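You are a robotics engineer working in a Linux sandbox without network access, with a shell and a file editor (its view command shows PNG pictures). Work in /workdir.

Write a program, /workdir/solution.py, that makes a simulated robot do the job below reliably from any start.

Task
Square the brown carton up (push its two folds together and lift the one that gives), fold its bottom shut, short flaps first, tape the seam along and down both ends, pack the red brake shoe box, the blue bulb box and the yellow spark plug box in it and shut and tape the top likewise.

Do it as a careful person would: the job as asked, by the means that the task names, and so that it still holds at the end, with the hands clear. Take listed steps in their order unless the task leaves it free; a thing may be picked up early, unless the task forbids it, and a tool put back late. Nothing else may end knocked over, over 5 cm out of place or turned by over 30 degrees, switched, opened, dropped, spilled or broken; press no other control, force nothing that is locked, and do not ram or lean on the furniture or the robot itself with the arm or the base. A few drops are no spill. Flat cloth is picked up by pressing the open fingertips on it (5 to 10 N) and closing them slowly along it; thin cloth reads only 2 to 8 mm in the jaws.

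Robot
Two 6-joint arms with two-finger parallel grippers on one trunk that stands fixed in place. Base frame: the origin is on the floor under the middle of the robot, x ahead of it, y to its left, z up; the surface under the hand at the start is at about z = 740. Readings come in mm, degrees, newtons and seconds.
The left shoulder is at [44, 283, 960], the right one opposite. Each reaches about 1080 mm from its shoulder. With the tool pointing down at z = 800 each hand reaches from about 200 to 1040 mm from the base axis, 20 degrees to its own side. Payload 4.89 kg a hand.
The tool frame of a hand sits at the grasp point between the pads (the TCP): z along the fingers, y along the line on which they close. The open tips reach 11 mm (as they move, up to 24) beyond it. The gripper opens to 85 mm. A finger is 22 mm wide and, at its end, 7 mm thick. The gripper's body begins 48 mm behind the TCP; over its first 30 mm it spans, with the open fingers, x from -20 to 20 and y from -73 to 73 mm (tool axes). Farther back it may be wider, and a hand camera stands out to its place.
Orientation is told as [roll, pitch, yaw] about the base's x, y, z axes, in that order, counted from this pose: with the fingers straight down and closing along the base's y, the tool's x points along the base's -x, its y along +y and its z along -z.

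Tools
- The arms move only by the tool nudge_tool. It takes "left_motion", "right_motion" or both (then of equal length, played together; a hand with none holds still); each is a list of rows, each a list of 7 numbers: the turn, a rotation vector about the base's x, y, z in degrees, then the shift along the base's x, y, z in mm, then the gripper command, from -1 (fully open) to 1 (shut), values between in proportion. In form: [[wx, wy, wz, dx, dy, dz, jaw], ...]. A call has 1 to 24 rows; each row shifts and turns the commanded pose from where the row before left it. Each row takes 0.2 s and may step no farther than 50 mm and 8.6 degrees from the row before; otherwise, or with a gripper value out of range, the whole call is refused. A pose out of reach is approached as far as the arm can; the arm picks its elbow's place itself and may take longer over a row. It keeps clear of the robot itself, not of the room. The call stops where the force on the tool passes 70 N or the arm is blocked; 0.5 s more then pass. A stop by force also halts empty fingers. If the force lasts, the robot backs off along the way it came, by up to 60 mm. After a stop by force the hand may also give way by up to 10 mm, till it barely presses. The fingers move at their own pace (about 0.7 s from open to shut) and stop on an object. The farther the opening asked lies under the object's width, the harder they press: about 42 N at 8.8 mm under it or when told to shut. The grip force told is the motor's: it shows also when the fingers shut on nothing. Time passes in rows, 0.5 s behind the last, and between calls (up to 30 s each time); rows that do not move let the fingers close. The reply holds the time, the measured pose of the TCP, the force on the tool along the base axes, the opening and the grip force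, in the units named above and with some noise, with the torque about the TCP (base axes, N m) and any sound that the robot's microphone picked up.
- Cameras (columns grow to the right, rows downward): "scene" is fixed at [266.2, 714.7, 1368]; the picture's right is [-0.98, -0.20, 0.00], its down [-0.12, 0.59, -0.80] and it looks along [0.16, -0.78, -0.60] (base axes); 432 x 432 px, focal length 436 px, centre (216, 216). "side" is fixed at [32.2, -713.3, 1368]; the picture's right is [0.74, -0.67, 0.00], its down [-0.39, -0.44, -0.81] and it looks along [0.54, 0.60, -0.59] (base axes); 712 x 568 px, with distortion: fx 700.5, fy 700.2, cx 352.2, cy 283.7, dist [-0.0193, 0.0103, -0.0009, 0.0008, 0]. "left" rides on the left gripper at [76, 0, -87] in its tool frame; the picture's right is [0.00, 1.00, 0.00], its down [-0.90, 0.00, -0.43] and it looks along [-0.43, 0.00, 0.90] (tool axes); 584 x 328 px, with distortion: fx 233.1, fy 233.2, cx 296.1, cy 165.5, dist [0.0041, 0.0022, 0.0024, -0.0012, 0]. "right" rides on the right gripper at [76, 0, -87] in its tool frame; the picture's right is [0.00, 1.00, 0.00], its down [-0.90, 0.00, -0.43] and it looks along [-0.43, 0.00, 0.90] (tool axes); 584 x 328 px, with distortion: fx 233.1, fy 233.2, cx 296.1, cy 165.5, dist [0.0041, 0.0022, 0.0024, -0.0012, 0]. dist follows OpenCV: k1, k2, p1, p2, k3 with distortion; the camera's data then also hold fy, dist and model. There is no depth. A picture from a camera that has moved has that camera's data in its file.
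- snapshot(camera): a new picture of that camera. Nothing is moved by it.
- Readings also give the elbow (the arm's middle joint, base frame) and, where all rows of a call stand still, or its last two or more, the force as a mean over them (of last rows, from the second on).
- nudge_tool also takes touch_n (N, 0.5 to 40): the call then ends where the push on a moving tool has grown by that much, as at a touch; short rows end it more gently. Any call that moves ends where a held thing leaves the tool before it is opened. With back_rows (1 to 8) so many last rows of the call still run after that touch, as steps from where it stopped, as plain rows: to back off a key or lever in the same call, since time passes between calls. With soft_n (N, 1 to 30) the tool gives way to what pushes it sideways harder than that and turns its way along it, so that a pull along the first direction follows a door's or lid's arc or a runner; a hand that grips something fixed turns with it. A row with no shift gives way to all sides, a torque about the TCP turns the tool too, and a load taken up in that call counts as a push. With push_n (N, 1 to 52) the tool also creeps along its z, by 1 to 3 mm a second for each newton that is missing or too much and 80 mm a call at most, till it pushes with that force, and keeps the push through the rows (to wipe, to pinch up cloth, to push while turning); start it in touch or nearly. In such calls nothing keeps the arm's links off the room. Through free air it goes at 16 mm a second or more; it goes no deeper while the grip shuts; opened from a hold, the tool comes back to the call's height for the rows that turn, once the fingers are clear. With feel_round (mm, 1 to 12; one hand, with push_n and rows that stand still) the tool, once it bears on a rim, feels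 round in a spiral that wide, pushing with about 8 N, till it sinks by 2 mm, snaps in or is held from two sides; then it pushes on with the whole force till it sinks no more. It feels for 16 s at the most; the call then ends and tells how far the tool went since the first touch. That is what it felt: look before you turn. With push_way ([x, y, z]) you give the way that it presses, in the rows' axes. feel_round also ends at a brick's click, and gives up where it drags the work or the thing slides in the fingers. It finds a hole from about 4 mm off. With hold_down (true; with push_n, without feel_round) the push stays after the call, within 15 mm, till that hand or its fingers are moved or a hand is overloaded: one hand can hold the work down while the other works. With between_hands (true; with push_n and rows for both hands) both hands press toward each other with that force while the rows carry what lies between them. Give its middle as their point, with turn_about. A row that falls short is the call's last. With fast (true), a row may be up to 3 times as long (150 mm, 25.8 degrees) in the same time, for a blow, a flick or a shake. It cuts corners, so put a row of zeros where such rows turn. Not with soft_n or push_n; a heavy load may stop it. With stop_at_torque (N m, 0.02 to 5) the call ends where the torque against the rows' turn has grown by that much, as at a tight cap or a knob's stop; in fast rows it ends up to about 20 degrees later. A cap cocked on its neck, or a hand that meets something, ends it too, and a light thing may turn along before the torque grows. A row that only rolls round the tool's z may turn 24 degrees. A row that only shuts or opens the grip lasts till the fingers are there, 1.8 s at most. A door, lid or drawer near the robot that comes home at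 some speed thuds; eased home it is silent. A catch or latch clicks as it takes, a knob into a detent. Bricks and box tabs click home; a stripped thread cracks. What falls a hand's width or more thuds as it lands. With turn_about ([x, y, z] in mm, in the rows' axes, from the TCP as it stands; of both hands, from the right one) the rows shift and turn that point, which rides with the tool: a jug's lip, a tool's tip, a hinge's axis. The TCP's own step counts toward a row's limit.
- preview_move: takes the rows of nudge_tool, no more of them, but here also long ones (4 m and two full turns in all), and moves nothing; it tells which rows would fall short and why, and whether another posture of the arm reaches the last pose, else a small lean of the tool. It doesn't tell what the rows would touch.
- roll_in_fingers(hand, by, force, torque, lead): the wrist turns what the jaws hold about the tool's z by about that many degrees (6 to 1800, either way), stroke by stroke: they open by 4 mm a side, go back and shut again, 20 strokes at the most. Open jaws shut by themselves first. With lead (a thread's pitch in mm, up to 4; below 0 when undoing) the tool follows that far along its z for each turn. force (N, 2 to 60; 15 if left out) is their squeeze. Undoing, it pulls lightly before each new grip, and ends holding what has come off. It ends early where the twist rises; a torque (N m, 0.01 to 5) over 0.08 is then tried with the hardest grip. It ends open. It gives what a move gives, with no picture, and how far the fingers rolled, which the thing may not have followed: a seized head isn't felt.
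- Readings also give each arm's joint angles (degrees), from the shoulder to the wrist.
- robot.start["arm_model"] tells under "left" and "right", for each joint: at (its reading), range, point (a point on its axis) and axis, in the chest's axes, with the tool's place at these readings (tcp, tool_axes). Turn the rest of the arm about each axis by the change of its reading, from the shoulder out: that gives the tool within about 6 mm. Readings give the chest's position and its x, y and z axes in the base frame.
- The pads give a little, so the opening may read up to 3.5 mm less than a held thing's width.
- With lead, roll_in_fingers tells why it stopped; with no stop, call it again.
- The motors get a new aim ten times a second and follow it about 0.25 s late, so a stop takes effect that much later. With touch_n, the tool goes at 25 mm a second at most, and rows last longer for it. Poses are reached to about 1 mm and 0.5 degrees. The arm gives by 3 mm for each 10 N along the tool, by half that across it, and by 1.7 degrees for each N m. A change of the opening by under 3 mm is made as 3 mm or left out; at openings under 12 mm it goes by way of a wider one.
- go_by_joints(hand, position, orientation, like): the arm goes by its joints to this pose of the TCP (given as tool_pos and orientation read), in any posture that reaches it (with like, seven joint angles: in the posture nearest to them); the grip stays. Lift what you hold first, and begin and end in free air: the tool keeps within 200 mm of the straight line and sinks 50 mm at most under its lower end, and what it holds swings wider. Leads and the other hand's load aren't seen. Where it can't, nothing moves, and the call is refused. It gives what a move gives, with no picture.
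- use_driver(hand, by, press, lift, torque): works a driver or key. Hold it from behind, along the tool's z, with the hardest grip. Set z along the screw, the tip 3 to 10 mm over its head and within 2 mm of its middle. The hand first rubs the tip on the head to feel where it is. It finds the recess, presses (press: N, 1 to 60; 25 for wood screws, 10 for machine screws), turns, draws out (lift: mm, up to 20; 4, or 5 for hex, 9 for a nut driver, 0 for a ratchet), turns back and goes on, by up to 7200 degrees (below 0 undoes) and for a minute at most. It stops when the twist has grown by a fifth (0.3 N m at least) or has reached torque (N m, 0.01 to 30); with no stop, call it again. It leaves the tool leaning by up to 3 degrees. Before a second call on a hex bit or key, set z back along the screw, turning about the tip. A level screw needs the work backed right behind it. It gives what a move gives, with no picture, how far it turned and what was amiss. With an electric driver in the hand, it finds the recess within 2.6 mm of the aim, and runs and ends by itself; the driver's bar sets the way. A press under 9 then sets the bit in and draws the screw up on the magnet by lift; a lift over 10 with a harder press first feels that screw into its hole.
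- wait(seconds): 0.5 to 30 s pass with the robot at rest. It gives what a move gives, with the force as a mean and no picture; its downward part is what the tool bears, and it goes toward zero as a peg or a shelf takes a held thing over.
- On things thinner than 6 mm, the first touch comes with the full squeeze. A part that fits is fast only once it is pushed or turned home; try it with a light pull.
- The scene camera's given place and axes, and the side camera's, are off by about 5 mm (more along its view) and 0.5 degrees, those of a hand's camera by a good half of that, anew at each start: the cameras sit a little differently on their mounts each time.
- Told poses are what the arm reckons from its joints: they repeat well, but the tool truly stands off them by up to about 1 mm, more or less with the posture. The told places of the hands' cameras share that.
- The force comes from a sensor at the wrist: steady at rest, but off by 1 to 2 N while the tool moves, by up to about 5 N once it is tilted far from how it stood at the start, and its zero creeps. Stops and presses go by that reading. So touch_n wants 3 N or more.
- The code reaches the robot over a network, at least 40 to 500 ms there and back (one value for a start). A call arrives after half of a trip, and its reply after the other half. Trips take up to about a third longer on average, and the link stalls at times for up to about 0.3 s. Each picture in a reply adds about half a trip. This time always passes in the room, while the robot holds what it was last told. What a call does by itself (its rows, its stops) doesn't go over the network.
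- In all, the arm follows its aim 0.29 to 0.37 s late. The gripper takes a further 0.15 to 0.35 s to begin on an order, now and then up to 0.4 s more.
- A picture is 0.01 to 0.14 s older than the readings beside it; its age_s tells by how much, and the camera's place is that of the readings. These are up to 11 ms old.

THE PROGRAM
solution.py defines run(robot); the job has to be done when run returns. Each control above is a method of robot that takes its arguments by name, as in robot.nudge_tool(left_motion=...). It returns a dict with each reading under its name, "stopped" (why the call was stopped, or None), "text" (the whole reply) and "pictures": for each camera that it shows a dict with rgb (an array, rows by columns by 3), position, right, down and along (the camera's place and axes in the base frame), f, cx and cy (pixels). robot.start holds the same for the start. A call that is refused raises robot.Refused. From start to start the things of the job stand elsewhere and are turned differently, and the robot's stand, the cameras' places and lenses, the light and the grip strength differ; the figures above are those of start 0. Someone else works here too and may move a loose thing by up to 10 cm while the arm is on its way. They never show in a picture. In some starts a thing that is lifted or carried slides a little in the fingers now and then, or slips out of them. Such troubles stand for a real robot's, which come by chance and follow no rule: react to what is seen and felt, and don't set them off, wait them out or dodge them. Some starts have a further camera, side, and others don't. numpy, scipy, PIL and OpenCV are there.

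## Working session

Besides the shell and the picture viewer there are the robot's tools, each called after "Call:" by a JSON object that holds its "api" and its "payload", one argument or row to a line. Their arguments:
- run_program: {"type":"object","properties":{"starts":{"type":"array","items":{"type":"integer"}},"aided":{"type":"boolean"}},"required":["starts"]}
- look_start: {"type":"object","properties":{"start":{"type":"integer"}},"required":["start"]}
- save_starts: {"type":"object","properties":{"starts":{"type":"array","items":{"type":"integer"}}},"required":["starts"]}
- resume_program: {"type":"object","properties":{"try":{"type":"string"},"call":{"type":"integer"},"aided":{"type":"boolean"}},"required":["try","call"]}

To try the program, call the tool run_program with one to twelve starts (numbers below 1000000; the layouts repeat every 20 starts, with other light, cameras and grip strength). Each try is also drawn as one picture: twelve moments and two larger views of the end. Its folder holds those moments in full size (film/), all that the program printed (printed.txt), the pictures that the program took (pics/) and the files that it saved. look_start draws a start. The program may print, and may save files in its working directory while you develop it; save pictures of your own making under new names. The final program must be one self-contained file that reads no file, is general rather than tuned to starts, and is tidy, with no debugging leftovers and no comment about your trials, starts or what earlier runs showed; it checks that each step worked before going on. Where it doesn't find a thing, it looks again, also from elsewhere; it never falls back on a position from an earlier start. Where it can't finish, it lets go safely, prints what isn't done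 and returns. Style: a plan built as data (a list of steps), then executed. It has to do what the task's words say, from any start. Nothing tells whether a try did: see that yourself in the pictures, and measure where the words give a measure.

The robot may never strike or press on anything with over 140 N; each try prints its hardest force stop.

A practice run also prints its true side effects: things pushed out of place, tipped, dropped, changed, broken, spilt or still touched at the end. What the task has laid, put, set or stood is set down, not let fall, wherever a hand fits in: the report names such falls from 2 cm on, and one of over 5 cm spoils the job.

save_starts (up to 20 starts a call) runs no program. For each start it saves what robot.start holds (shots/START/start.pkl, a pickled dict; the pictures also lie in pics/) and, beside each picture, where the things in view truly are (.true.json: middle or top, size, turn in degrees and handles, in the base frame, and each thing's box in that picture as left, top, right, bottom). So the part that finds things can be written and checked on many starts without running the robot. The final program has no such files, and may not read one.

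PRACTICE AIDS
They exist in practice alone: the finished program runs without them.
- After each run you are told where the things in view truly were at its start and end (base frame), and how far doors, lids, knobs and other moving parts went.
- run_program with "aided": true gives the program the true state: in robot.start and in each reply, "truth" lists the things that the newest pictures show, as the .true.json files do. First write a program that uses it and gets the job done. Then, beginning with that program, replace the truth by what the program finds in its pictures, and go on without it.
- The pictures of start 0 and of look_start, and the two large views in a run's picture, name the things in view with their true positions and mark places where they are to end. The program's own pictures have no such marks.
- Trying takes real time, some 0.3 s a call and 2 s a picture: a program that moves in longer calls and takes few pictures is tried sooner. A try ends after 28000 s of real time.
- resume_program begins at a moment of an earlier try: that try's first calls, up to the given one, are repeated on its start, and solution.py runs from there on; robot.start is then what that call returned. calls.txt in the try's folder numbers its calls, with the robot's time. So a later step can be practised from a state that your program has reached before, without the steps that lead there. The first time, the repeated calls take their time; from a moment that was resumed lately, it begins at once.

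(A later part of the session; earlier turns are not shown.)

```bash
cd /workdir; cat dev/things.py
```

```text
# ---------------------------------------------------------------- the things and the ways to handle them

CARD = 3.5
LONG, SHORT, FLAP = 240.0, 170.0, 85.0
LONG_HINGE, SHORT_HINGE = 50.5, 47.0
BOTTOM, TOP = 0, 1
SHORT_FLAPS, LONG_FLAPS = 0, 1
ROLL_WITH_END_UP = {BOTTOM: 180, TOP: 0}
RIM_HEIGHT = {BOTTOM: 2 * LONG_HINGE + FLAP, TOP: 2 * LONG_HINGE + CARD}
# Card springs back: how far each pair of flaps is pushed (less over the packed boxes), and where it then rests.
PUSHED_TO = {(BOTTOM, SHORT_FLAPS): 133, (TOP, SHORT_FLAPS): 110, (BOTTOM, LONG_FLAPS): 90, (TOP, LONG_FLAPS): 90}
RESTS_AT = {(BOTTOM, SHORT_FLAPS): 88, (TOP, SHORT_FLAPS): 71, (BOTTOM, LONG_FLAPS): 53, (TOP, LONG_FLAPS): 53}
# From this angle on, one long flap keeps the short flaps down.
COVERING = 55
# The flat carton's angle, and how far each hand is sent into its fold to squeeze it.
FLAT, OVERLAP = 3, 16.0
FOOTPRINT = cuboid(np.linspace(-124, 124, 7), np.linspace(-89, 89, 5), (0,))

# The gun's frame: x along the handle toward the head, y toward the roll, z along the roller's axis.
GUN = [('handle', np.vstack([cuboid((-55, 76), (-11, 11), (-10, 10)), cuboid((-55, 76), (-5, 5), (-16, 16))])),
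       ('roll', drum(130.5, 26, 53, (-24, 24))), ('handle', drum(130.5, 26, 35.5, (26,)))]
GUN_HEIGHT, GUN_NOSE, HANDLE_WIDTH = 29.0, 243.0, 22.0
# What the camera of the hand that holds it sees: the sides of the handle; the edges of the plate, roll and handle.
SIDES_APART, SIDES_HEIGHT = 22.4, 10.0
CROSSING_EDGES = [cuboid((54.8,), range(27, 36, 2), (-25,)), drum(130.5, 26, 55, (-23.5,))[9:11],
                  cuboid((68,), range(-6, 7, 2), (16,))]
GUN_SPHERES = vec((-42, 0, 0, 20), (-10, 0, 0, 20), (22, 0, 0, 20), (131, 26, 0, 59), (192, -13, 0, 34),
                  (224, -26, 16, 20), (224, -26, -16, 20))
# The hand leans back from the head: so the pads lie slantwise on the handle, and the roller can be pressed on
# harder before the handle levers them open. Where the elbow does not allow that lean, there are lesser ones.
GUN_GRIPS = [aim((57, 0, 4), X * sind(a) - Z * cosd(a), -X) for a in range(30, -1, -2)]
GUN_HOLD = GUN_GRIPS[0]
ROLLER, ROLLER_RADIUS = vec(235, -33, 0), 12.5

BOARD_HEIGHT = 18.0
LEAFLET_FOOT = pose((-96, 0, 0), rot(Y, 27))
LEAFLET = [('paper', place(LEAFLET_FOOT, cuboid((0,), (-210, 210), (0, 297))))]
BOX_SIZES = {'red': (115, 56, 36), 'blue': (78, 46, 44), 'yellow': (90, 28, 27)}
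# Where each box goes so that the hand fits in beside it: x, y, yaw and roll in the carton, and the grip's offset.
PACKING = {'red': (-53, -11, -56, -5, 14), 'blue': (57, -18, -127, 8, 8), 'yellow': (-3, 32, 139, -8, -20)}


def leaning_parts(angle):
    """The carton on its lower long wall, with its short walls lifted by `angle` toward +x."""
    lower = cuboid((-121, 121), (-134, 134), (2,))
    return [('card', np.vstack([lower, lower + (SHORT * cosd(angle), 0, max(SHORT * sind(angle) - 2, 7))]))]


def carton_parts(roll, folds):
    """The panels of the squared carton over its place on the table; x runs along the long walls.

    `folds[end, kind, side]` are the angles of the flaps."""
    panels = []
    for kind, (out, across, half, wide, hinge) in enumerate(((X, Y, LONG / 2, SHORT / 2, SHORT_HINGE),
                                                             (Y, X, SHORT / 2, LONG / 2, LONG_HINGE))):
        for side in (0, 1):
            axes = np.array([(2 * side - 1) * out, across, Z])
            panels.append(cuboid((half, half + CARD), (-wide - CARD, wide + CARD), (-hinge, hinge)) @ axes)
            for end in (BOTTOM, TOP):
                flap = place(pose((half, 0, hinge), rot(Y, -folds[end, kind, side])),
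                             cuboid((0, CARD), (-wide, wide), (0, FLAP)))
                panels.append(flap * (1, 1, 2 * end - 1) @ axes)
    turned = np.array(panels) @ rot(X, roll).T
    return [('open card', panel - turned[..., 2].min() * Z) for panel in turned]


def middle_height(roll, folds):
    return carton_parts(roll, folds)[0][1][:, 2].mean()


def block_round(T, parts):
    corners = np.vstack([points for _, points in parts])
    return Block(T @ pose((corners.min(0) + corners.max(0)) / 2), np.ptp(corners, axis=0) / 2)


def riding(spheres, grip):
    """Spheres of a held thing, in the frame of the tool that stands at `grip` in the thing's frame."""
    return np.column_stack([place(inv(grip), spheres[:, :3]), spheres[:, 3]])


def backed(T, distance):
    return T @ pose((0, 0, -distance))


def fingertips(point, outward, lean, width, up=Z):
    """The hand leaning from `up` toward `outward`, camera outside, the inner edge of both tips at `point`."""
    T = aim(point, -up * cosd(lean) - outward * sind(lean), outward)
    return T @ pose((FINGER / 2, 0, -tip_length(width)))


def squaring_hands(angle):
    """Hand poses at the low fold and at the rising fold, in the frame of the carton's lower long wall.

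    On its way up the second hand turns so that one finger comes to bear on the top wall: from there on it
    holds the carton by itself."""
    lean = np.clip(angle - 65, 0, 30)
    squeeze = OVERLAP * np.interp(angle, (8, 15, 25), (1, 0.5, 0))
    rise = 22 * sind(lean)
    low = vec(-121 + squeeze + rise * cosd(angle) - np.interp(angle, (20, 70), (0, 3)), 0, 1 + rise)
    tilt, twist = np.interp(angle, (40, 68), (0, 26)), np.interp(angle, (68, 88), (0, 60))
    depth = np.interp(angle, (0, 30, 70, 86, 92, 110, 135), (15, 22, 20, 20, 25, 25, 23.5))
    height = max(1, 2 * CARD + SHORT * sind(angle) - depth)
    at_corner = SHORT * cosd(angle) + CARD * sind(angle) - (depth - CARD) * sind(tilt) * sind(twist)
    on_wall = ((height - CARD) * cosd(angle) + CARD) / sind(angle) if angle > 60 else at_corner
    high = vec(120 + max(at_corner, on_wall) - squeeze, 22 - 18 * sind(tilt), height)
    turned = pose(high, rot(Z, -twist) @ rot(X, -tilt)) @ fingertips(vec(0, -25, 0), X, 0, 50)
    return np.array([fingertips(low, -X, lean, 60), turned])


def clamp_hands(height, tilt, gap_mm):
    """Hand poses on the two end walls at a height over the carton's place, tilted about its length."""
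    return np.array([fingertips(s * X * (LONG / 2 + CARD + gap_mm) + height * Z, s * X, 30, 70, rot(X, tilt) @ Z)
                     for s in (-1, 1)])


def flap_hands(kind, angle, gap_mm=0.0):
    """Hand poses on two facing flaps folded in by `angle`, from the middle of the long flaps' hinges (the rim)."""
    axis, half, height = (Y, SHORT / 2, 0) if kind == LONG_FLAPS else (X, LONG / 2, SHORT_HINGE - LONG_HINGE)
    radius = np.interp(angle, (0, 60), (70, 60))
    lean = np.interp(angle, (0, 60, 90, 135), (12, 24, 24, 24) if kind == LONG_FLAPS else (6, 16, 18, 12))
    out = half - radius * sind(angle) + (CARD + gap_mm) * cosd(angle)
    up = height + radius * cosd(angle) + (CARD + gap_mm) * sind(angle)
    return np.array([fingertips(s * out * axis + up * Z, s * axis, lean, 50) for s in (-1, 1)])


def keeping_hand(up):
    """The hand that keeps both short flaps down, a finger on each, beside the long flap on the rim's +y side."""
    return fingertips(vec(0, 22, up), Y, 6, WIDE)


def gun_at(along, up, lean):
    """The gun's pose with its roller's axis at (along, up) from the rim, rolling toward the rim's +x."""
    return aim(vec(along, 0, up), Y, X * sind(lean) - Z * cosd(lean)) @ pose(-ROLLER)


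def holding_hand(along, stagger, radius, lean, angle=90):
    """The pose (from the rim) and the opening that keep a fingertip on the same spot of each long flap as it shuts.

    The spots are `radius` from the hinges and `stagger` before and behind `along`, so that the hand can lean aside."""
    across = SHORT / 2 - radius * sind(angle) + CARD * cosd(angle)
    width = min(2 * np.hypot(stagger, across) - 7, WIDE)
    middle = vec(along, 0, radius * cosd(angle) + CARD * sind(angle))
    return fingertips(middle, -unit((across, stagger, 0)), lean, width) @ pose(-FINGER * X), width


AT_END, ON_SEAM = LONG / 2 + CARD + ROLLER_RADIUS, CARD + ROLLER_RADIUS
# The roller's straight runs: from and to (along, up), the way that it presses, and the gun's lean.
FIRST_END = ((-AT_END, -56), (-AT_END, -4), (1, 0), 5)
SEAM = ((-117, ON_SEAM), (120, ON_SEAM), (0, -1), -20)
SECOND_END = ((AT_END, -6), (AT_END, -56), (-1, 0), -60)
# Its stops in free air, as along, up and lean.
GUN_ARRIVES = (-AT_END - 30, -8, -2)
ROUND_FIRST_EDGE = [(-AT_END - 12, -4, 5), (-AT_END - 12, 32, -4)]
ROUND_SECOND_EDGE = [(120, ON_SEAM + 12, -20), (AT_END + 16, ON_SEAM + 8, -45), (AT_END + 16, -6, -60)]
GUN_LEAVES = [(AT_END + 10, -48, -56), (AT_END + 16, 10, -50), (AT_END + 20, 110, -35)]
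# The other hand holds the flaps shut till the roller is on them, and steadies the carton for the second end.
FIRST_HOLD, FIRST_HOLD_UNTIL = (80, 29, 62, 45), -78
SECOND_HOLD, SECOND_HOLD_FROM = (-85, 0, 44, 15), 80


def box_grip(hue, size):
    """The tool's pose in a box's frame."""
    return pose((PACKING[hue][4], 0, size[2] / 2 + tip_length(size[1]) - 20), DOWN)


def packed_pose(hue, size, way):
    """A box's pose just over the floor of the upright carton, in one of four mirrored layouts."""
    x, y, yaw, roll, _ = PACKING[hue]
    T = pose((x, y, 2 * CARD + 3 + size[2] / 2 + size[1] / 2 * sind(abs(roll))), rot(Z, yaw) @ rot(X, roll))
    return pose(R=rot(Z, 180 * (way // 2))) @ (MIRROR @ T @ MIRROR if way % 2 else T)


def seen_hold(picture, tool):
    """How the gun sits in the fingers. The handle's width tells how near it is to the camera and roughly where it
    points; the edges that cross the picture farther off tell the rest."""
    rows, middle = np.arange(40, 205), int(picture.K[0, 2])
    slope = np.abs(ndimage.gaussian_filter(picture.rgb @ vec(1, -1, 0), (1, 1.2), order=(0, 1))) + 1e-3

    def edge(side):
        rough = 20 + np.argmax(picture.hues['red'][rows, middle + 20 * side::side] < 0.5, 1)
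        rough = np.clip(np.polyval(stats.siegelslopes(rough, rows), rows), 20, 200).round().astype(int)
        near = rough[:, None] + np.arange(-4, 5)
        return stats.siegelslopes(np.average(near, 1, slope[rows[:, None], middle + side * near] ** 4), rows)

    widths = np.add(edge(-1), edge(1))
    near, far = (place(inv(tool), picture.on_ray((middle, row), picture.K[0, 0] * SIDES_APART / np.polyval(widths, row)))
                 * (1, 0, 1) for row in (55, 170))
    sides = aim(near, cross(far - near, Y), far - near)
    turns, slides = np.arange(-5, 5, 0.15), np.arange(0, 65, 0.7)
    guns = (np.array([sides @ pose(R=rot(Y, a)) for a in turns])[:, None]
            @ np.array([pose((x, 0, -SIDES_HEIGHT)) for x in slides]))
    to_orange = np.clip(-ndimage.gaussian_filter(picture.blueness, 1.2, order=(1, 0)), 0, 0.12)
    score = sum(picture.sample(to_orange, place(tool @ guns, points)).mean(-1) for points in CROSSING_EDGES)
    return inv(guns.reshape(-1, 4, 4)[np.argmax(score - 0.002 * turns[:, None] ** 2)])


class Ground:
    """A map of the table top: how far each spot is from the edge and from anything that lies on it."""
    CELL, HEIGHT = 5.0, 75.0
    CORNER = vec(100, -1150, TABLE)

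    def __init__(self, pictures, carton, gun):
        cells = self.CORNER + self.CELL * np.stack([*np.mgrid[:250, :380], np.zeros((250, 380))], -1)
        green = np.max([p.sample(p.hues['table'] * (p.light > -0.7), cells) for p in pictures], 0) > 0.6
        green = ndimage.binary_opening(ndimage.binary_closing(green), iterations=2)
        labels, _ = ndimage.label(ndimage.binary_opening(green, np.ones((13, 13))))
        areas = np.bincount(labels[labels > 0])
        spots = cells[np.isin(labels, np.flatnonzero(areas > areas.max() / 8))]
        (x, y), size, yaw = cv2.minAreaRect(np.float32(spots[:, :2]))
        self.table = Block(flat_pose(x, y, yaw, TABLE - 100), (size[0] / 2, size[1] / 2, 100))
        self.front, self.back = np.percentile(spots[:, 0], (0.2, 99.8))
        taken = ~green & (self.table.distance(cells - 100 * Z) < -15) & (carton.distance(cells + 5 * Z) > 14)
        taken = ndimage.binary_opening(taken) | (gun.distance(cells + GUN_HEIGHT * Z) < 0)
        self.free = self.CELL * (ndimage.distance_transform_edt(~taken) - ndimage.distance_transform_edt(taken))

    def beside(self, points):
        index = np.nan_to_num((points - self.CORNER)[..., :2]) / self.CELL
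        return ndimage.map_coordinates(self.free, np.moveaxis(index, -1, 0), order=1, mode='nearest')

    def distance(self, points):
        beside, over = self.beside(points), points[..., 2] - TABLE - self.HEIGHT
        return np.hypot(np.maximum(beside, 0), np.maximum(over, 0)) + np.minimum(np.maximum(beside, over), 0)

    def overhang(self, frames, outline):
        """For each frame, how far a footprint sticks out over the table's edge."""
        return np.maximum(self.table.distance(place(frames, outline) - 100 * Z).max(-1), 0)

    def room_for(self, frames, outline):
        return np.minimum(self.beside(place(frames, outline)).min(-1), 45 - 0.8 * self.overhang(frames, outline))


class Thing:
    """Something on the table: its painted parts over a level pose, and where it was last seen."""

    def __init__(self, name, parts, hue, area, least, spin):
        self.name, self.parts, self.hue, self.area, self.least, self.spin = name, parts, hue, area, least, spin
        self.place = self.shape = None

    def reshape(self, *shape):
        self.shape = shape

    def shapes(self):
        """The shapes in which it may be found, the likeliest first."""
        return [self.shape or ()]

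    def twins(self, T):
        """The poses that look the same as T."""
        return [T]

    def looks(self):
        return self.parts

    def corners(self):
        return np.vstack([points for _, points in self.parts])

    def middle(self):
        """Where, on the table, the middle of its patch of colour lies."""
        return self.parts[0][1].mean(0) * (1, 1, 0)

    def distance(self, points):
        return np.min([block_round(self.place, [part]).distance(points) for part in self.parts], 0)

    def best_fit(self, pictures, within):
        """The best pose no farther than `within` from the last, the weight that it covers and how well it fits."""
        patches = [T for p in pictures for T in p.patches(self.hue, TABLE + 0.7 * self.corners()[:, 2].max(), *self.area)]
        seeds = [T @ pose(-self.middle()) for T in spun(patches, self.spin)]
        if self.place is not None:
            seeds = [self.place] + [T for T in seeds if apart(T, self.place)[0] < within]
        return fit(pictures, self.looks(), seeds, np.clip(np.ptp(self.corners()[:, 0]) / 12, 8, 30))

    def spot(self, pictures, within=140, shapes=None):
        """Find it in whichever shape fits best; the first has the benefit of the doubt. False if none fits."""
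        before, found = self.shape or (), []
        for i, shape in enumerate(shapes or self.shapes()):
            self.reshape(*shape)
            T, total, quality = self.best_fit(pictures, within)
            if quality >= self.least:
                found.append((total * (1 if i else 1.03), T, shape))
        if not found:
            self.reshape(*before)
            return False
        _, T, shape = max(found, key=lambda f: f[0])
        self.reshape(*shape)
        self.place = T if self.place is None else min(self.twins(T), key=lambda twin: apart(twin, self.place)[1])
        return True


class Carton(Thing):
    """Leaning at first, by an angle that is FLAT when it lies folded; then a square tube, rolled about its length."""

    def __init__(self):
        super().__init__('carton', None, 'card', (1.5e4, 3e5), 0.55, 90)
        self.reshape(FLAT, 0, np.zeros((2, 2, 2)))
        self.maybe = []

    def reshape(self, *shape):
        self.shape = self.lean, self.roll, self.folds = shape
        self.parts = carton_parts(self.roll, self.folds) if self.lean == 90 else leaning_parts(self.lean)

    def shapes(self):
        return [self.shape] + [s for s in self.maybe if not all(map(np.array_equal, s, self.shape))]

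    def folded(self, flaps, angle):
        """Its shape with some flaps, an index into its folds, at another angle."""
        folds = self.folds.copy()
        folds[flaps] = angle
        return self.lean, self.roll, folds

    def twins(self, T):
        return [T, T @ pose(2 * self.middle(), rot(Z, 180))]

    def middle(self):
        return block_round(pose(), self.parts).T[:3, 3] * (1, 1, 0)

    def distance(self, points):
        return block_round(self.place, self.parts).distance(points)

    def rim(self, end):
        return self.place @ pose(RIM_HEIGHT[end] * Z)

    def tell_sides(self, pictures):
        """The flat carton's outline is the same both ways round: the slots between its upper flaps tell which."""
        def slot_depth(T):
            depths = []
            for v, p in itertools.product((*range(-125, -55, 10), *range(65, 135, 10)), pictures):
                across = place(T, [(u, v, 11) for u in np.arange(38, 63)])
                if p.sample(p.hues['card'], across[[0, -1]]).min() > 0.5:
                    light = p.sample(p.light, across)
                    depths.append(np.median(light) - light.min())
            return np.mean(depths or [0])

        self.place = max(self.twins(self.place), key=slot_depth)

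    def tape_seen(self, end, pictures):
        """For the first end, the seam and the second end: the share of it that is more orange than the card beside it."""
        def yellowness(picture, points):
            return -picture.sample(picture.blueness, place(self.rim(end), points), np.nan)

        runs = [cuboid((s * (LONG / 2 + CARD),), (0,), np.arange(-30, -5, 4)) for s in (-1, 1)]
        shares = []
        for points, facing in ((runs[0], -X), (cuboid(np.arange(-110, 111, 10), (0,), (CARD,)), Z), (runs[1], X)):
            gains = [np.fmax(yellowness(p, points + 9 * Y), yellowness(p, points - 9 * Y))
                     - np.fmin(yellowness(p, points + 48 * Y), yellowness(p, points - 48 * Y))
                     for p in pictures if (place(inv(self.rim(end)), p.told[:3, 3]) - points[0]) @ facing > 20]
            shares.append(np.mean(np.any(np.array(gains) > 0.12, 0)))
        return shares


class Loose(Thing):
    """A thing to be picked up. `grip` is the tool's pose in the thing's frame to take it with, `hold` the one that it
    is held with, and `home` where it was first taken from."""
    grip = hold = home = None

    def way_up(self):
        """The tool's poses from taking it to holding it; it may turn in the fingers up to the fourth."""
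        taken = pose(self.hold[:3, 3], self.grip[:3, :3])
        return [self.place @ self.body @ T @ blend(taken, self.hold, min(i / 3, 1)) for i, T in enumerate(self.lifted)]


class Gun(Loose):
    hand, width, opening, squeeze, spheres = 'right', HANDLE_WIDTH, 45.0, SHUT, GUN_SPHERES
    # Held level, its weight would turn it in the fingers: so the handle is drawn up till it hangs head down.
    lifted = [pose((GUN_HOLD[0, 3], 0, (GUN_NOSE - GUN_HOLD[0, 3]) * sind(a) - GUN_HEIGHT * (1 - cosd(a)) + under_nose),
                   rot(Y, a)) @ pose(-GUN_HOLD[0, 3] * X)
              for a, under_nose in ((0, 0), (12, 0), (24, 0), (36, 0), (48, 14), (60, 30), (70, 110))]

    def __init__(self):
        super().__init__('tape gun', moved(pose(GUN_HEIGHT * Z), GUN), 'red', (1500, 6000), 0.4, 180)
        self.body, self.best_hold = pose(GUN_HEIGHT * Z), GUN_HOLD

    def spot(self, pictures, within=140, shapes=None):
        if not super().spot(pictures, within, shapes):
            return False
        elbow = joints_for(self.hand, self.place @ self.body @ np.array(GUN_GRIPS))[:, 2]
        self.grip = GUN_GRIPS[np.argmin(np.maximum(np.nan_to_num(elbow, nan=180), JOINT_RANGE[2, 1] - 5))]
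        return True


class Box(Loose):
    """A box that lies on the board, the table or the carton's floor; on its back, unless it has fallen."""
    hand, lifted = 'left', [pose(up * Z) for up in range(0, 121, 30)]

    def __init__(self, hue):
        super().__init__(hue + ' box', None, hue, (250, 1.1e4), 0.35, 360)
        self.reshape(BOARD_HEIGHT, False)

    def reshape(self, *shape):
        self.shape = self.level, self.on_side = shape
        self.size = vec(*BOX_SIZES[self.hue])[[0, 2, 1] if self.on_side else [0, 1, 2]]
        self.body = pose((self.level + self.size[2] / 2) * Z)
        self.parts = [(self.hue, place(self.body, centred(self.size)))]
        self.grip = self.best_hold = box_grip(self.hue, self.size)
        self.width, self.opening, self.squeeze = np.minimum(self.size[1] + vec(0, 26, -9), WIDE)
        radius = np.hypot(*self.size[1:]) / 2
        self.spheres = np.array([(x, 0, 0, radius) for x in np.linspace(-1, 1, 3) * (self.size[0] - radius) / 2])

    def shapes(self):
        sides = [False] if self.home is None else [False, True]
        return [self.shape] + [s for s in itertools.product((BOARD_HEIGHT, 0), sides) if s != self.shape]

    def twins(self, T):
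        return spun([T], 180)

    def looks(self):
        """Its colour has to end where the box does."""
        return [('not ' + self.hue, place(self.body, centred(self.size + 24)))] + self.parts

    def spot(self, pictures, within=140, shapes=None):
        """A box that is still at its place also lies as it did. Of any other, one picture does not tell the height."""
        before = self.place
        if shapes is None and before is not None:
            if super().spot(pictures, within, [self.shape]) and apart(before, self.place)[0] < 12:
                return True
            self.place = before
            if len(pictures) == 1:
                return False
        return super().spot(pictures, within, shapes)
```

```bash
cd /workdir; cat dev/sight.py dev/places.py
```

```text
# ---------------------------------------------------------------- seeing

# Hues as (log red/green, log blue/green), counted from the table's own hue in the same camera.
HUES = {'table': (0, 0), 'card': (0.41, -0.17), 'wood': (0.31, -0.04), 'tape': (0.62, -0.5), 'red': (1.0, 0.09),
        'blue': (-0.1, 0.5), 'yellow': (0.36, -0.7), 'grey': (0.22, 0.15)}
# What a pixel of each hue counts for inside the outline of a part; hues that are not named count against it.
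PAINTS = {'card': {'card': 1, 'tape': 1, 'wood': 0, 'grey': 0},
          'open card': {'card': 1, 'tape': 1, 'wood': -0.3, 'grey': -0.5, 'red': 0, 'blue': 0, 'yellow': 0},
          'paper': {'white': 1, 'card': 0.3, 'wood': 0.3, 'tape': 0.3, 'grey': -0.2},
          'handle': {'red': 1, 'grey': 0},
          'roll': {'tape': 1, 'card': 0.2, 'red': 0.2, 'grey': 0},
          **{hue: {hue: 1, 'white': 0.7, 'grey': 0.2, 'tape': 0, 'card': -0.4, 'wood': -0.7}
             for hue in ('red', 'blue', 'yellow')},
          **{'not ' + hue: {**dict.fromkeys([*HUES, 'white'], 0), hue: -1} for hue in ('red', 'blue', 'yellow')}}


def cuboid(xs, ys, zs):
    return np.array([(x, y, z) for x in xs for y in ys for z in zs], float)


def centred(size):
    return cuboid(*np.outer(size, (-0.5, 0.5)))


def drum(x, y, radius, zs):
    return np.array([(x + radius * cosd(a), y + radius * sind(a), z) for a in range(0, 360, 15) for z in zs])


def fill(canvas, pixels, value):
    hull = cv2.convexHull(np.clip(pixels * 16, -1e5, 1e5).round().astype(np.int32))
    cv2.fillConvexPoly(canvas, hull, value, shift=4)


def hand_parts(width):
    """The palm and the fingers as the hand's own camera sees them, in the tool frame."""
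    y, z = width / 2, tip_length(width)
    finger = np.vstack([cuboid((-11, 11), (y, y + 8), (z + 2,)), cuboid((-11, 11), (y, y + 14), (z - 40,))])
    knuckle = np.vstack([cuboid((-11, 15), (y, y + 27), (z - 44,)), cuboid((-11, 15), (10, 64), (-70,))])
    return [cuboid((-20, 20), (-40, 40), (-70, -52))] + [part * (1, s, 1) for part in (finger, knuckle) for s in (-1, 1)]


def log_colours(rgb):
    red, green, blue = np.log(cv2.GaussianBlur(rgb.astype(np.float32), (0, 0), 0.6) + 6).transpose(2, 0, 1)
    return np.dstack([red - green, blue - green, green])


def table_colour(rgb):
    colours = log_colours(rgb).reshape(-1, 3)
    colours = colours[colours[:, 2] > np.percentile(colours[:, 2], 25)]
    return np.median(colours[colours[:, 0] <= np.percentile(colours[:, 0], 35)], 0)


class Picture:
    """One picture, with each pixel sorted into a hue. `mount` corrects the camera's told pose."""

    def __init__(self, data, table, mount):
        self.told = pose(data['position'], np.column_stack([data['right'], data['down'], data['along']]))
        self.mount = mount
        self.K = vec((data['f'], 0, data['cx'] - 0.5), (0, data.get('fy', data['f']), data['cy'] - 0.5), (0, 0, 1))
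        self.size = data['rgb'].shape[1::-1]
        maps = cv2.initUndistortRectifyMap(self.K, vec(*data.get('dist', [0] * 5)), None, self.K, self.size, cv2.CV_32F)
        self.rgb = cv2.remap(np.ascontiguousarray(data['rgb']), *maps, cv2.INTER_CUBIC, borderMode=cv2.BORDER_REPLICATE)
        colours = log_colours(self.rgb) - table
        self.blueness, self.light = colours[..., 1], colours[..., 2]
        far = np.array([np.hypot(colours[..., 0] - a, colours[..., 1] - b) for a, b in HUES.values()])
        share = np.exp((far.min(0) - far) / 0.025)
        self.hues = dict(zip(HUES, np.float32(share / share.sum(0))))
        pale = self.light + np.clip(3 * (HUES['wood'][0] - colours[..., 0]), 0, 0.3)
        white = np.float32(np.clip((pale - 0.36) / 0.15, 0, 1))
        self.hues['white'] = white * (self.hues['grey'] + self.hues['wood'])
        self.hues.update({hue: self.hues[hue] * (1 - white) for hue in ('grey', 'wood')})
        self.weights, self.clear = {}, np.ones(self.size[::-1], np.float32)
        for points in data['hidden']:
            fill(self.clear, self.project(points), 0)

    def project(self, points):
        T = self.told @ self.mount
        p = (points - T[:3, 3]) @ T[:3, :3] @ self.K.T
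        return p[..., :2] / np.maximum(p[..., 2:], 8)

    def rays(self, pixels):
        T = self.told @ self.mount
        return T[:3, 3], unit(np.column_stack([pixels, np.ones(len(pixels))]) @ inv(self.K).T @ T[:3, :3].T)

    def on_ray(self, pixel, depth):
        return place(self.told @ self.mount, np.multiply.outer(depth, inv(self.K) @ vec(*pixel, 1)))

    def on_level(self, pixels, z):
        """Where the rays through these pixels meet the height z."""
        eye, rays = self.rays(pixels)
        return eye + rays * (z - eye[2]) / np.minimum(rays[:, 2:], -0.05)

    def sample(self, image, points, outside=0.0):
        uv = self.project(points)
        return ndimage.map_coordinates(image, [uv[..., 1], uv[..., 0]], order=1, cval=outside)

    def weight(self, paint):
        """Three layers: the pixels' weights with the edges stressed, their plain weights, and which are in view."""
        if paint not in self.weights:
            weight = sum(PAINTS[paint].get(hue, -1) * share for hue, share in self.hues.items())
            weight = cv2.morphologyEx(weight, cv2.MORPH_CLOSE, np.ones((5, 5), np.uint8)) * self.clear
            around, share = (cv2.GaussianBlur(layer, (0, 0), 12) for layer in (weight, self.clear))
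            self.weights[paint] = np.dstack([weight - 0.8 * around * self.clear / (share + 1e-3), weight, self.clear])
        return self.weights[paint]

    def match(self, parts):
        """The layers of the weights, summed over the pixels that the painted convex parts would cover."""
        outlines = [self.project(points) for _, points in parts]
        corners = np.vstack(outlines)
        low, high = np.clip([corners.min(0), corners.max(0) + 2], 0, self.size).astype(int)
        if (high <= low).any():
            return np.zeros(3)
        paints = list(dict(parts))
        canvas = np.zeros((high - low)[::-1], np.uint8)
        for (paint, _), outline in zip(parts, outlines):
            fill(canvas, outline - low, paints.index(paint) + 1)
        sums = np.zeros(3)
        for i, paint in enumerate(paints):
            mask = np.uint8(canvas == i + 1)
            mean = cv2.mean(self.weight(paint)[low[1]:high[1], low[0]:high[0]], mask)[:3]
            sums += vec(1, 1, not paint.startswith('not ')) * mean * cv2.countNonZero(mask)
        return sums

    def patches(self, hue, z, least, most):
        """Flat poses, lengthwise, of the patches of a hue whose area at the height z is within limits."""
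        mask = cv2.morphologyEx(np.uint8(self.hues[hue] > 0.5), cv2.MORPH_OPEN, np.ones((3, 3), np.uint8))
        found = []
        for outline in cv2.findContours(mask, cv2.RETR_EXTERNAL, cv2.CHAIN_APPROX_SIMPLE)[0]:
            points = self.on_level(outline[:, 0], z)[:, :2].astype(np.float32)
            if least < cv2.contourArea(points) < most:
                (x, y), (w, h), angle = cv2.minAreaRect(points)
                found.append(flat_pose(x, y, angle + 90 * (h > w)))
        return found


def moved(T, parts):
    return [(paint, place(T, points)) for paint, points in parts]


def agreement(pictures, parts):
    """The score of the parts in all pictures, and the mean weight of the pixels under them."""
    score, total, count = sum(p.match(parts) for p in pictures)
    return score, total / max(count, 150)


def climb(score, steps, rounds=(1, 0.25)):
    """The numbers, starting from zeros, that make `score` greatest."""
    best = np.zeros(len(steps))
    for scale in rounds:
        simplex = best + np.vstack([0 * best, np.diag(steps) * scale])
        best = optimize.minimize(lambda p: -score(p), best, method='Nelder-Mead',
                                 options={'initial_simplex': simplex, 'xatol': scale, 'fatol': np.inf}).x
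    return best


def fit(pictures, parts, seeds, reach=25.0):
    """The pose, slid and turned from one of the seeds, at which the parts match the pictures best, and its agreement."""
    def refine(T, rounds):
        def at(p):
            return T @ flat_pose(*p, z=0)
        return at(climb(lambda p: agreement(pictures, moved(at(p), parts))[0], (reach, reach, 8), rounds))

    def best_of(poses, n):
        return sorted(poses, key=lambda T: -agreement(pictures, moved(T, parts))[0])[:n]

    if not seeds:
        return None, 0.0, 0.0
    T = refine(best_of([refine(T, (1,)) for T in best_of(seeds, 4)], 1)[0], (0.3, 0.1))
    return T, *agreement(pictures, moved(T, parts))


def spun(seeds, step):
    return [T @ pose(R=rot(Z, a)) for T in seeds for a in np.arange(0, 360, step)]


def calibrate(pictures, mounts):
    """Correct the cameras' mounts so that the rays to the same spots in different pictures meet."""
    sift, matcher = cv2.SIFT_create(1200, contrastThreshold=0.012, enable_precise_upscale=True), cv2.BFMatcher()
    spots = [sift.detectAndCompute(cv2.cvtColor(p.rgb, cv2.COLOR_RGB2GRAY), None) for p in pictures]

    def meeting(a, on_a, b, on_b):
        (eye_a, ray_a), (eye_b, ray_b) = a.rays(on_a), b.rays(on_b)
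        normal = cross(ray_a, ray_b)
        spread = np.linalg.norm(normal, axis=1) + 1e-9
        far = (cross(eye_b - eye_a, ray_b) * normal).sum(1) / spread ** 2
        return normal @ (eye_b - eye_a) / spread / far * a.K[0, 0], eye_a[2] + far * ray_a[:, 2], spread

    pairs = []
    for (a, (at_a, of_a)), (b, (at_b, of_b)) in itertools.combinations(zip(pictures, spots), 2):
        good = [m for m, n in matcher.knnMatch(of_a, of_b, k=2) if m.distance < 0.75 * n.distance]
        on_a = np.reshape([at_a[m.queryIdx].pt for m in good], (-1, 2))
        on_b = np.reshape([at_b[m.trainIdx].pt for m in good], (-1, 2))
        miss, height, spread = meeting(a, on_a, b, on_b)
        keep = (np.abs(miss) < 10) & (height > TABLE - 40) & (height < TABLE + 280) & (spread > 0.15)
        pairs.append((a, on_a[keep], b, on_b[keep]))

    def misses(p):
        for mount, q in zip(mounts, p.reshape(-1, 6)):
            mount[:] = pose(q[:3], Rotation.from_rotvec(q[3:] / 10, degrees=True).as_matrix())
        return np.concatenate([meeting(*pair)[0] for pair in pairs] + [p / 8])

    rough = optimize.least_squares(misses, np.zeros(6 * len(mounts)), loss='soft_l1', f_scale=0.4).x
    misses(optimize.least_squares(misses, rough, loss='cauchy', f_scale=0.6).x)


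def view(eye, target, side):
    """The tool pose that shows a target clear of the fingers, with the camera at `eye` and on the hand's `side`."""
    return aim(eye, np.subtract(target, eye), side) @ inv(pose((76, 0, -87), rot(Y, -10)))


# ---------------------------------------------------------------- choosing where to work

ENOUGH = 40.0
# Standing on its open flaps, the carton turns a little as the long flaps are pressed shut.
SWAY = pose(R=rot(Z, 3))
BOTTOM_SHUT = np.repeat((90, 0), 4).reshape(2, 2, 2)


def by_hand(hands, poses):
    """The poses of each of two hands, from an array of poses whose last index is the hand."""
    return dict(zip(hands, np.moveaxis(np.array(poses), -3, 0)))


def pair_room(poses, hands, widths, blocks):
    """The least clearance of each choice in an array of poses [choice, moment, hand]."""
    return least_room({h: (poses[:, :, i], hand_spheres(w)) for i, (h, w) in enumerate(zip(hands, widths))}, blocks)


def best_place(ground, ys, yaws, tests, cost):
    """The place on the table with the most room under all tests, less its cost; and that score.

    Each test sees only the places still in the race, and the best few are tried again more finely."""
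    choices = flat_pose(*cuboid(ground.front + np.arange(110, 340, 18), ys, yaws).T)
    for _ in range(2):
        room = np.full(len(choices), ENOUGH)
        for test in tests:
            keep = room >= min(np.sort(room)[-160:][0], 0)
            choices = choices[keep]
            batches = np.array_split(choices, len(choices) // 60 + 1)
            room = np.minimum(room[keep], np.concatenate([test(batch) for batch in batches]))
        scores = room - cost(choices)
        best = choices[np.argsort(-scores)[:4]]
        choices = (best[:, None] @ flat_pose(*cuboid((-7, 0, 7), (-7, 0, 7), (-3, 0, 3)).T, z=0)).reshape(-1, 4, 4)
    return best[0], scores.max()


def beside_fold(T, ground):
    """Where the hand that is to squeeze a fold at the pose T comes down: clear of the fold and of other things."""
    spots = cuboid(np.arange(6, 23, 2), np.arange(-40, 41, 10), (0,))
    poses = T @ np.array([pose(spot + OVERLAP * X) for spot in spots])
    room = ground.beside(place(poses, cuboid((-11, 11), (-38, -25, 25, 38), (0,)))).min(1) - 8
    return poses[np.argmax(np.minimum(room, spots[:, 0]) - np.abs(spots[:, 1]) / 20)]


def lifting_place(flat, goal, angle):
    """The carton slides from where it lies to its goal while it is lifted."""
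    return slide(flat, goal, np.interp(angle, (15, 60), (0, 1)))


def lifting_hands(flat, goal, angles, mirrored):
    hands = np.array([squaring_hands(a) for a in angles])
    places = np.stack([lifting_place(flat, goal, a) for a in angles], -3)
    return places[..., None, :, :] @ (MIRROR @ hands @ MIRROR if mirrored else hands)


def carrying_hands(start, goal, roll, quarter, tilt, folds, fractions):
    """Hand poses [moment, hand] that carry the clamped carton just over the table and roll it by `quarter`."""
    hands = [clamp_hands(middle_height(roll + quarter * t, folds) + 15, tilt + quarter * t, -8) for t in fractions]
    return np.stack([slide(start, goal, t) for t in fractions], -3)[..., None, :, :] @ np.array(hands)


def carrying_room(start, goal, roll, quarter, tilt, folds, blocks):
    """Clearance for carrying the carton to each of the goals, and for the hands' ways in and out."""
    path = carrying_hands(start, goal, roll, quarter, tilt, folds, np.linspace(0, 1, 5))
    come, go = (F[:, None, None] @ clamp_hover(middle_height(roll + q, folds), tilt + q)
                for F, q in ((start + 0 * goal, 0), (goal, quarter)))
    return pair_room(np.concatenate([come, path, go], 1), HANDS, (70, 70), blocks)


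def clamp_hover(height, tilt):
    return backed(clamp_hands(height, tilt, 38), 30)


def squaring_place(flat, ground, blocks):
    """Where to square and turn the carton; whether the left hand lifts it."""
    def leaning_carton(choices):
        rooms = []
        for angle in (28, 38, 48, 60, 90, 137):
            section = [(u + d * cosd(angle), d * sind(angle)) for u in np.linspace(-124, 124, 7) for d in (0,)]
            section += [(u + d * cosd(angle), d * sind(angle)) for u in (-124, 124) for d in (45, 90, 130, 170)]
            points = place(lifting_place(flat, choices, angle),
                           [(u, v, z) for u, z in section for v in np.linspace(-136, 136, 5)])
            rooms.append(np.min([blocks[name].distance(points) for name in blocks if name != 'table'], (0, 2)))
        return np.min(rooms, 0) + 15

    def turning(choices):
        level = choices @ pose(R=rot(Z, 180 * mirrored))
        return np.max([np.minimum(*[carrying_room(level, level, roll, -90, tilt, BOTTOM_SHUT, blocks)
                                    for roll in (180, 90)]) for tilt in (30, 45)], 0)

    def lifting(choices):
        hands, high = HANDS[::-1] if mirrored else HANDS, {n: b for n, b in blocks.items() if n != 'table'}
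        both = pair_room(lifting_hands(flat, choices, (30, 42, 54, 70, 94), mirrored), hands, (60, 50), high)
        alone = lifting_hands(flat, choices, (115, 137), mirrored)[:, :, 1]
        return np.minimum(both + 10, least_room({hands[1]: (alone, hand_spheres(50))}, high))

    def cost(choices):
        turn = np.abs(wrap(yaw_of(choices) - yaw_of(flat)))
        return 0.02 * np.linalg.norm(choices[:, :2, 3] - flat[:2, 3], axis=1) + 0.06 * turn

    tests = [lambda c: ground.room_for(c, cuboid((-124, 0, 134), (-136, 0, 136), (0,))), leaning_carton, turning, lifting]
    found = []
    for mirrored in (False, True):
        yaws = np.arange(-90, -55, 10) + 180 * mirrored
        if np.abs(wrap(yaws - yaw_of(flat))).min() < 100:
            found.append((*best_place(ground, np.arange(-340, 20, 18), yaws, tests, cost), mirrored))
    goal, _, mirrored = max(found, key=lambda f: f[1])
    return goal, mirrored


def folding_room(places, end, kind, hands, blocks):
    moments = [pose(60 * Z) @ flap_hands(kind, 0, 20)] + [flap_hands(kind, a) for a in (0, PUSHED_TO[end, kind])]
    if (end, kind) == (TOP, LONG_FLAPS):
        moments += [(flap_hands(kind, COVERING)[0], keeping_hand(up)) for up in (-10, 125)]
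    return pair_room((places @ pose(RIM_HEIGHT[end] * Z))[:, None, None] @ np.array(moments), hands, (50, 50), blocks)


def folding_hands(at, end, kind, blocks):
    """Which hand takes which of two facing flaps."""
    return max((HANDS, HANDS[::-1]), key=lambda hands: folding_room(at[None], end, kind, hands, blocks))


def taping_room(places, end, blocks):
    def free(stop):
        return gun_at(*stop) @ GUN_HOLD

    def on(run, i):
        return free((*run[i], run[3]))

    first, second = holding_hand(*FIRST_HOLD)[0], holding_hand(*SECOND_HOLD)[0]
    stops = [GUN_ARRIVES, (-AT_END - 16, -56, FIRST_END[3]), *ROUND_FIRST_EDGE]
    moments = [(first, T) for T in (*map(free, stops), on(FIRST_END, 1))]
    moments += [(shifted(first, 25 * Z), free((FIRST_HOLD_UNTIL, ON_SEAM, SEAM[3]))),
                (shifted(second, 50 * Z), free((SECOND_HOLD_FROM, ON_SEAM, SEAM[3])))]
    moments += [(second, T) for T in (on(SEAM, 1), on(SECOND_END, 0), on(SECOND_END, 1), *map(free, GUN_LEAVES))]
    poses = by_hand(HANDS, (places @ pose(RIM_HEIGHT[end] * Z))[:, None, None] @ np.array(moments))
    with_gun = np.vstack([hand_spheres(HANDLE_WIDTH), riding(GUN_SPHERES, GUN_HOLD)])
    return least_room({'left': (poses['left'], hand_spheres(WIDE)), 'right': (poses['right'], with_gun)}, blocks)


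def packing_hands(hue, size, way):
    """Tool poses over the carton's place: above it, inside its flaps, over the box's spot, and on it."""
    down = packed_pose(hue, size, way) @ box_grip(hue, size)
    inside = pose((0.6 * down[0, 3], -22 * down[1, 0], down[2, 3] + 48), packed_level(hue, way))
    return np.array([shifted(inside, 160 * Z), inside, shifted(down, 42 * Z), down])


def packed_level(hue, way):
    return (flat_pose(0, 0, yaw_of(packed_pose(hue, BOX_SIZES[hue], way))) @ pose(R=DOWN))[:3, :3]


def packing_room(places, way, blocks):
    moments = np.array([packing_hands(hue, size, way)[[0, 3]] for hue, size in BOX_SIZES.items()])
    high = {name: b for name, b in blocks.items() if name != 'table'}
    return least_room({'left': (places[:, None, None] @ moments, hand_spheres(56))}, high).min(1)


def closing_tests(ground, blocks):
    """Tests of the room that the carton leaves, at a place, for folding, taping and packing."""
    def folding(choices):
        return np.min([np.max([folding_room(choices, end, kind, hands, blocks) for hands in (HANDS, HANDS[::-1])], 0)
                       for end in (BOTTOM, TOP) for kind in (SHORT_FLAPS, LONG_FLAPS)], 0)

    return [lambda c: ground.room_for(c, FOOTPRINT), lambda c: taping_room(c @ SWAY, BOTTOM, blocks),
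            lambda c: taping_room(c, TOP, blocks), folding,
            lambda c: np.max([packing_room(c, way, blocks) for way in range(4)], 0)]


def closing_place(turning, ground, blocks):
    """Where the carton is to stand for folding, taping and packing."""
    def carrying(choices):
        return np.max([carrying_room(turning, choices, 0, 0, t, BOTTOM_SHUT, blocks) for t in (-45, -30, 0, 15)], 0)

    def cost(choices):
        way = np.linalg.norm(choices[:, :2, 3] - turning[:2, 3], axis=1)
        return 0.01 * way + 0.15 * ground.overhang(choices, FOOTPRINT) + 0.2 * np.abs(yaw_of(choices) + 126)

    return best_place(ground, np.arange(-330, -40, 18), np.arange(-164, -105, 7),
                      closing_tests(ground, blocks) + [carrying], cost)[0]
```

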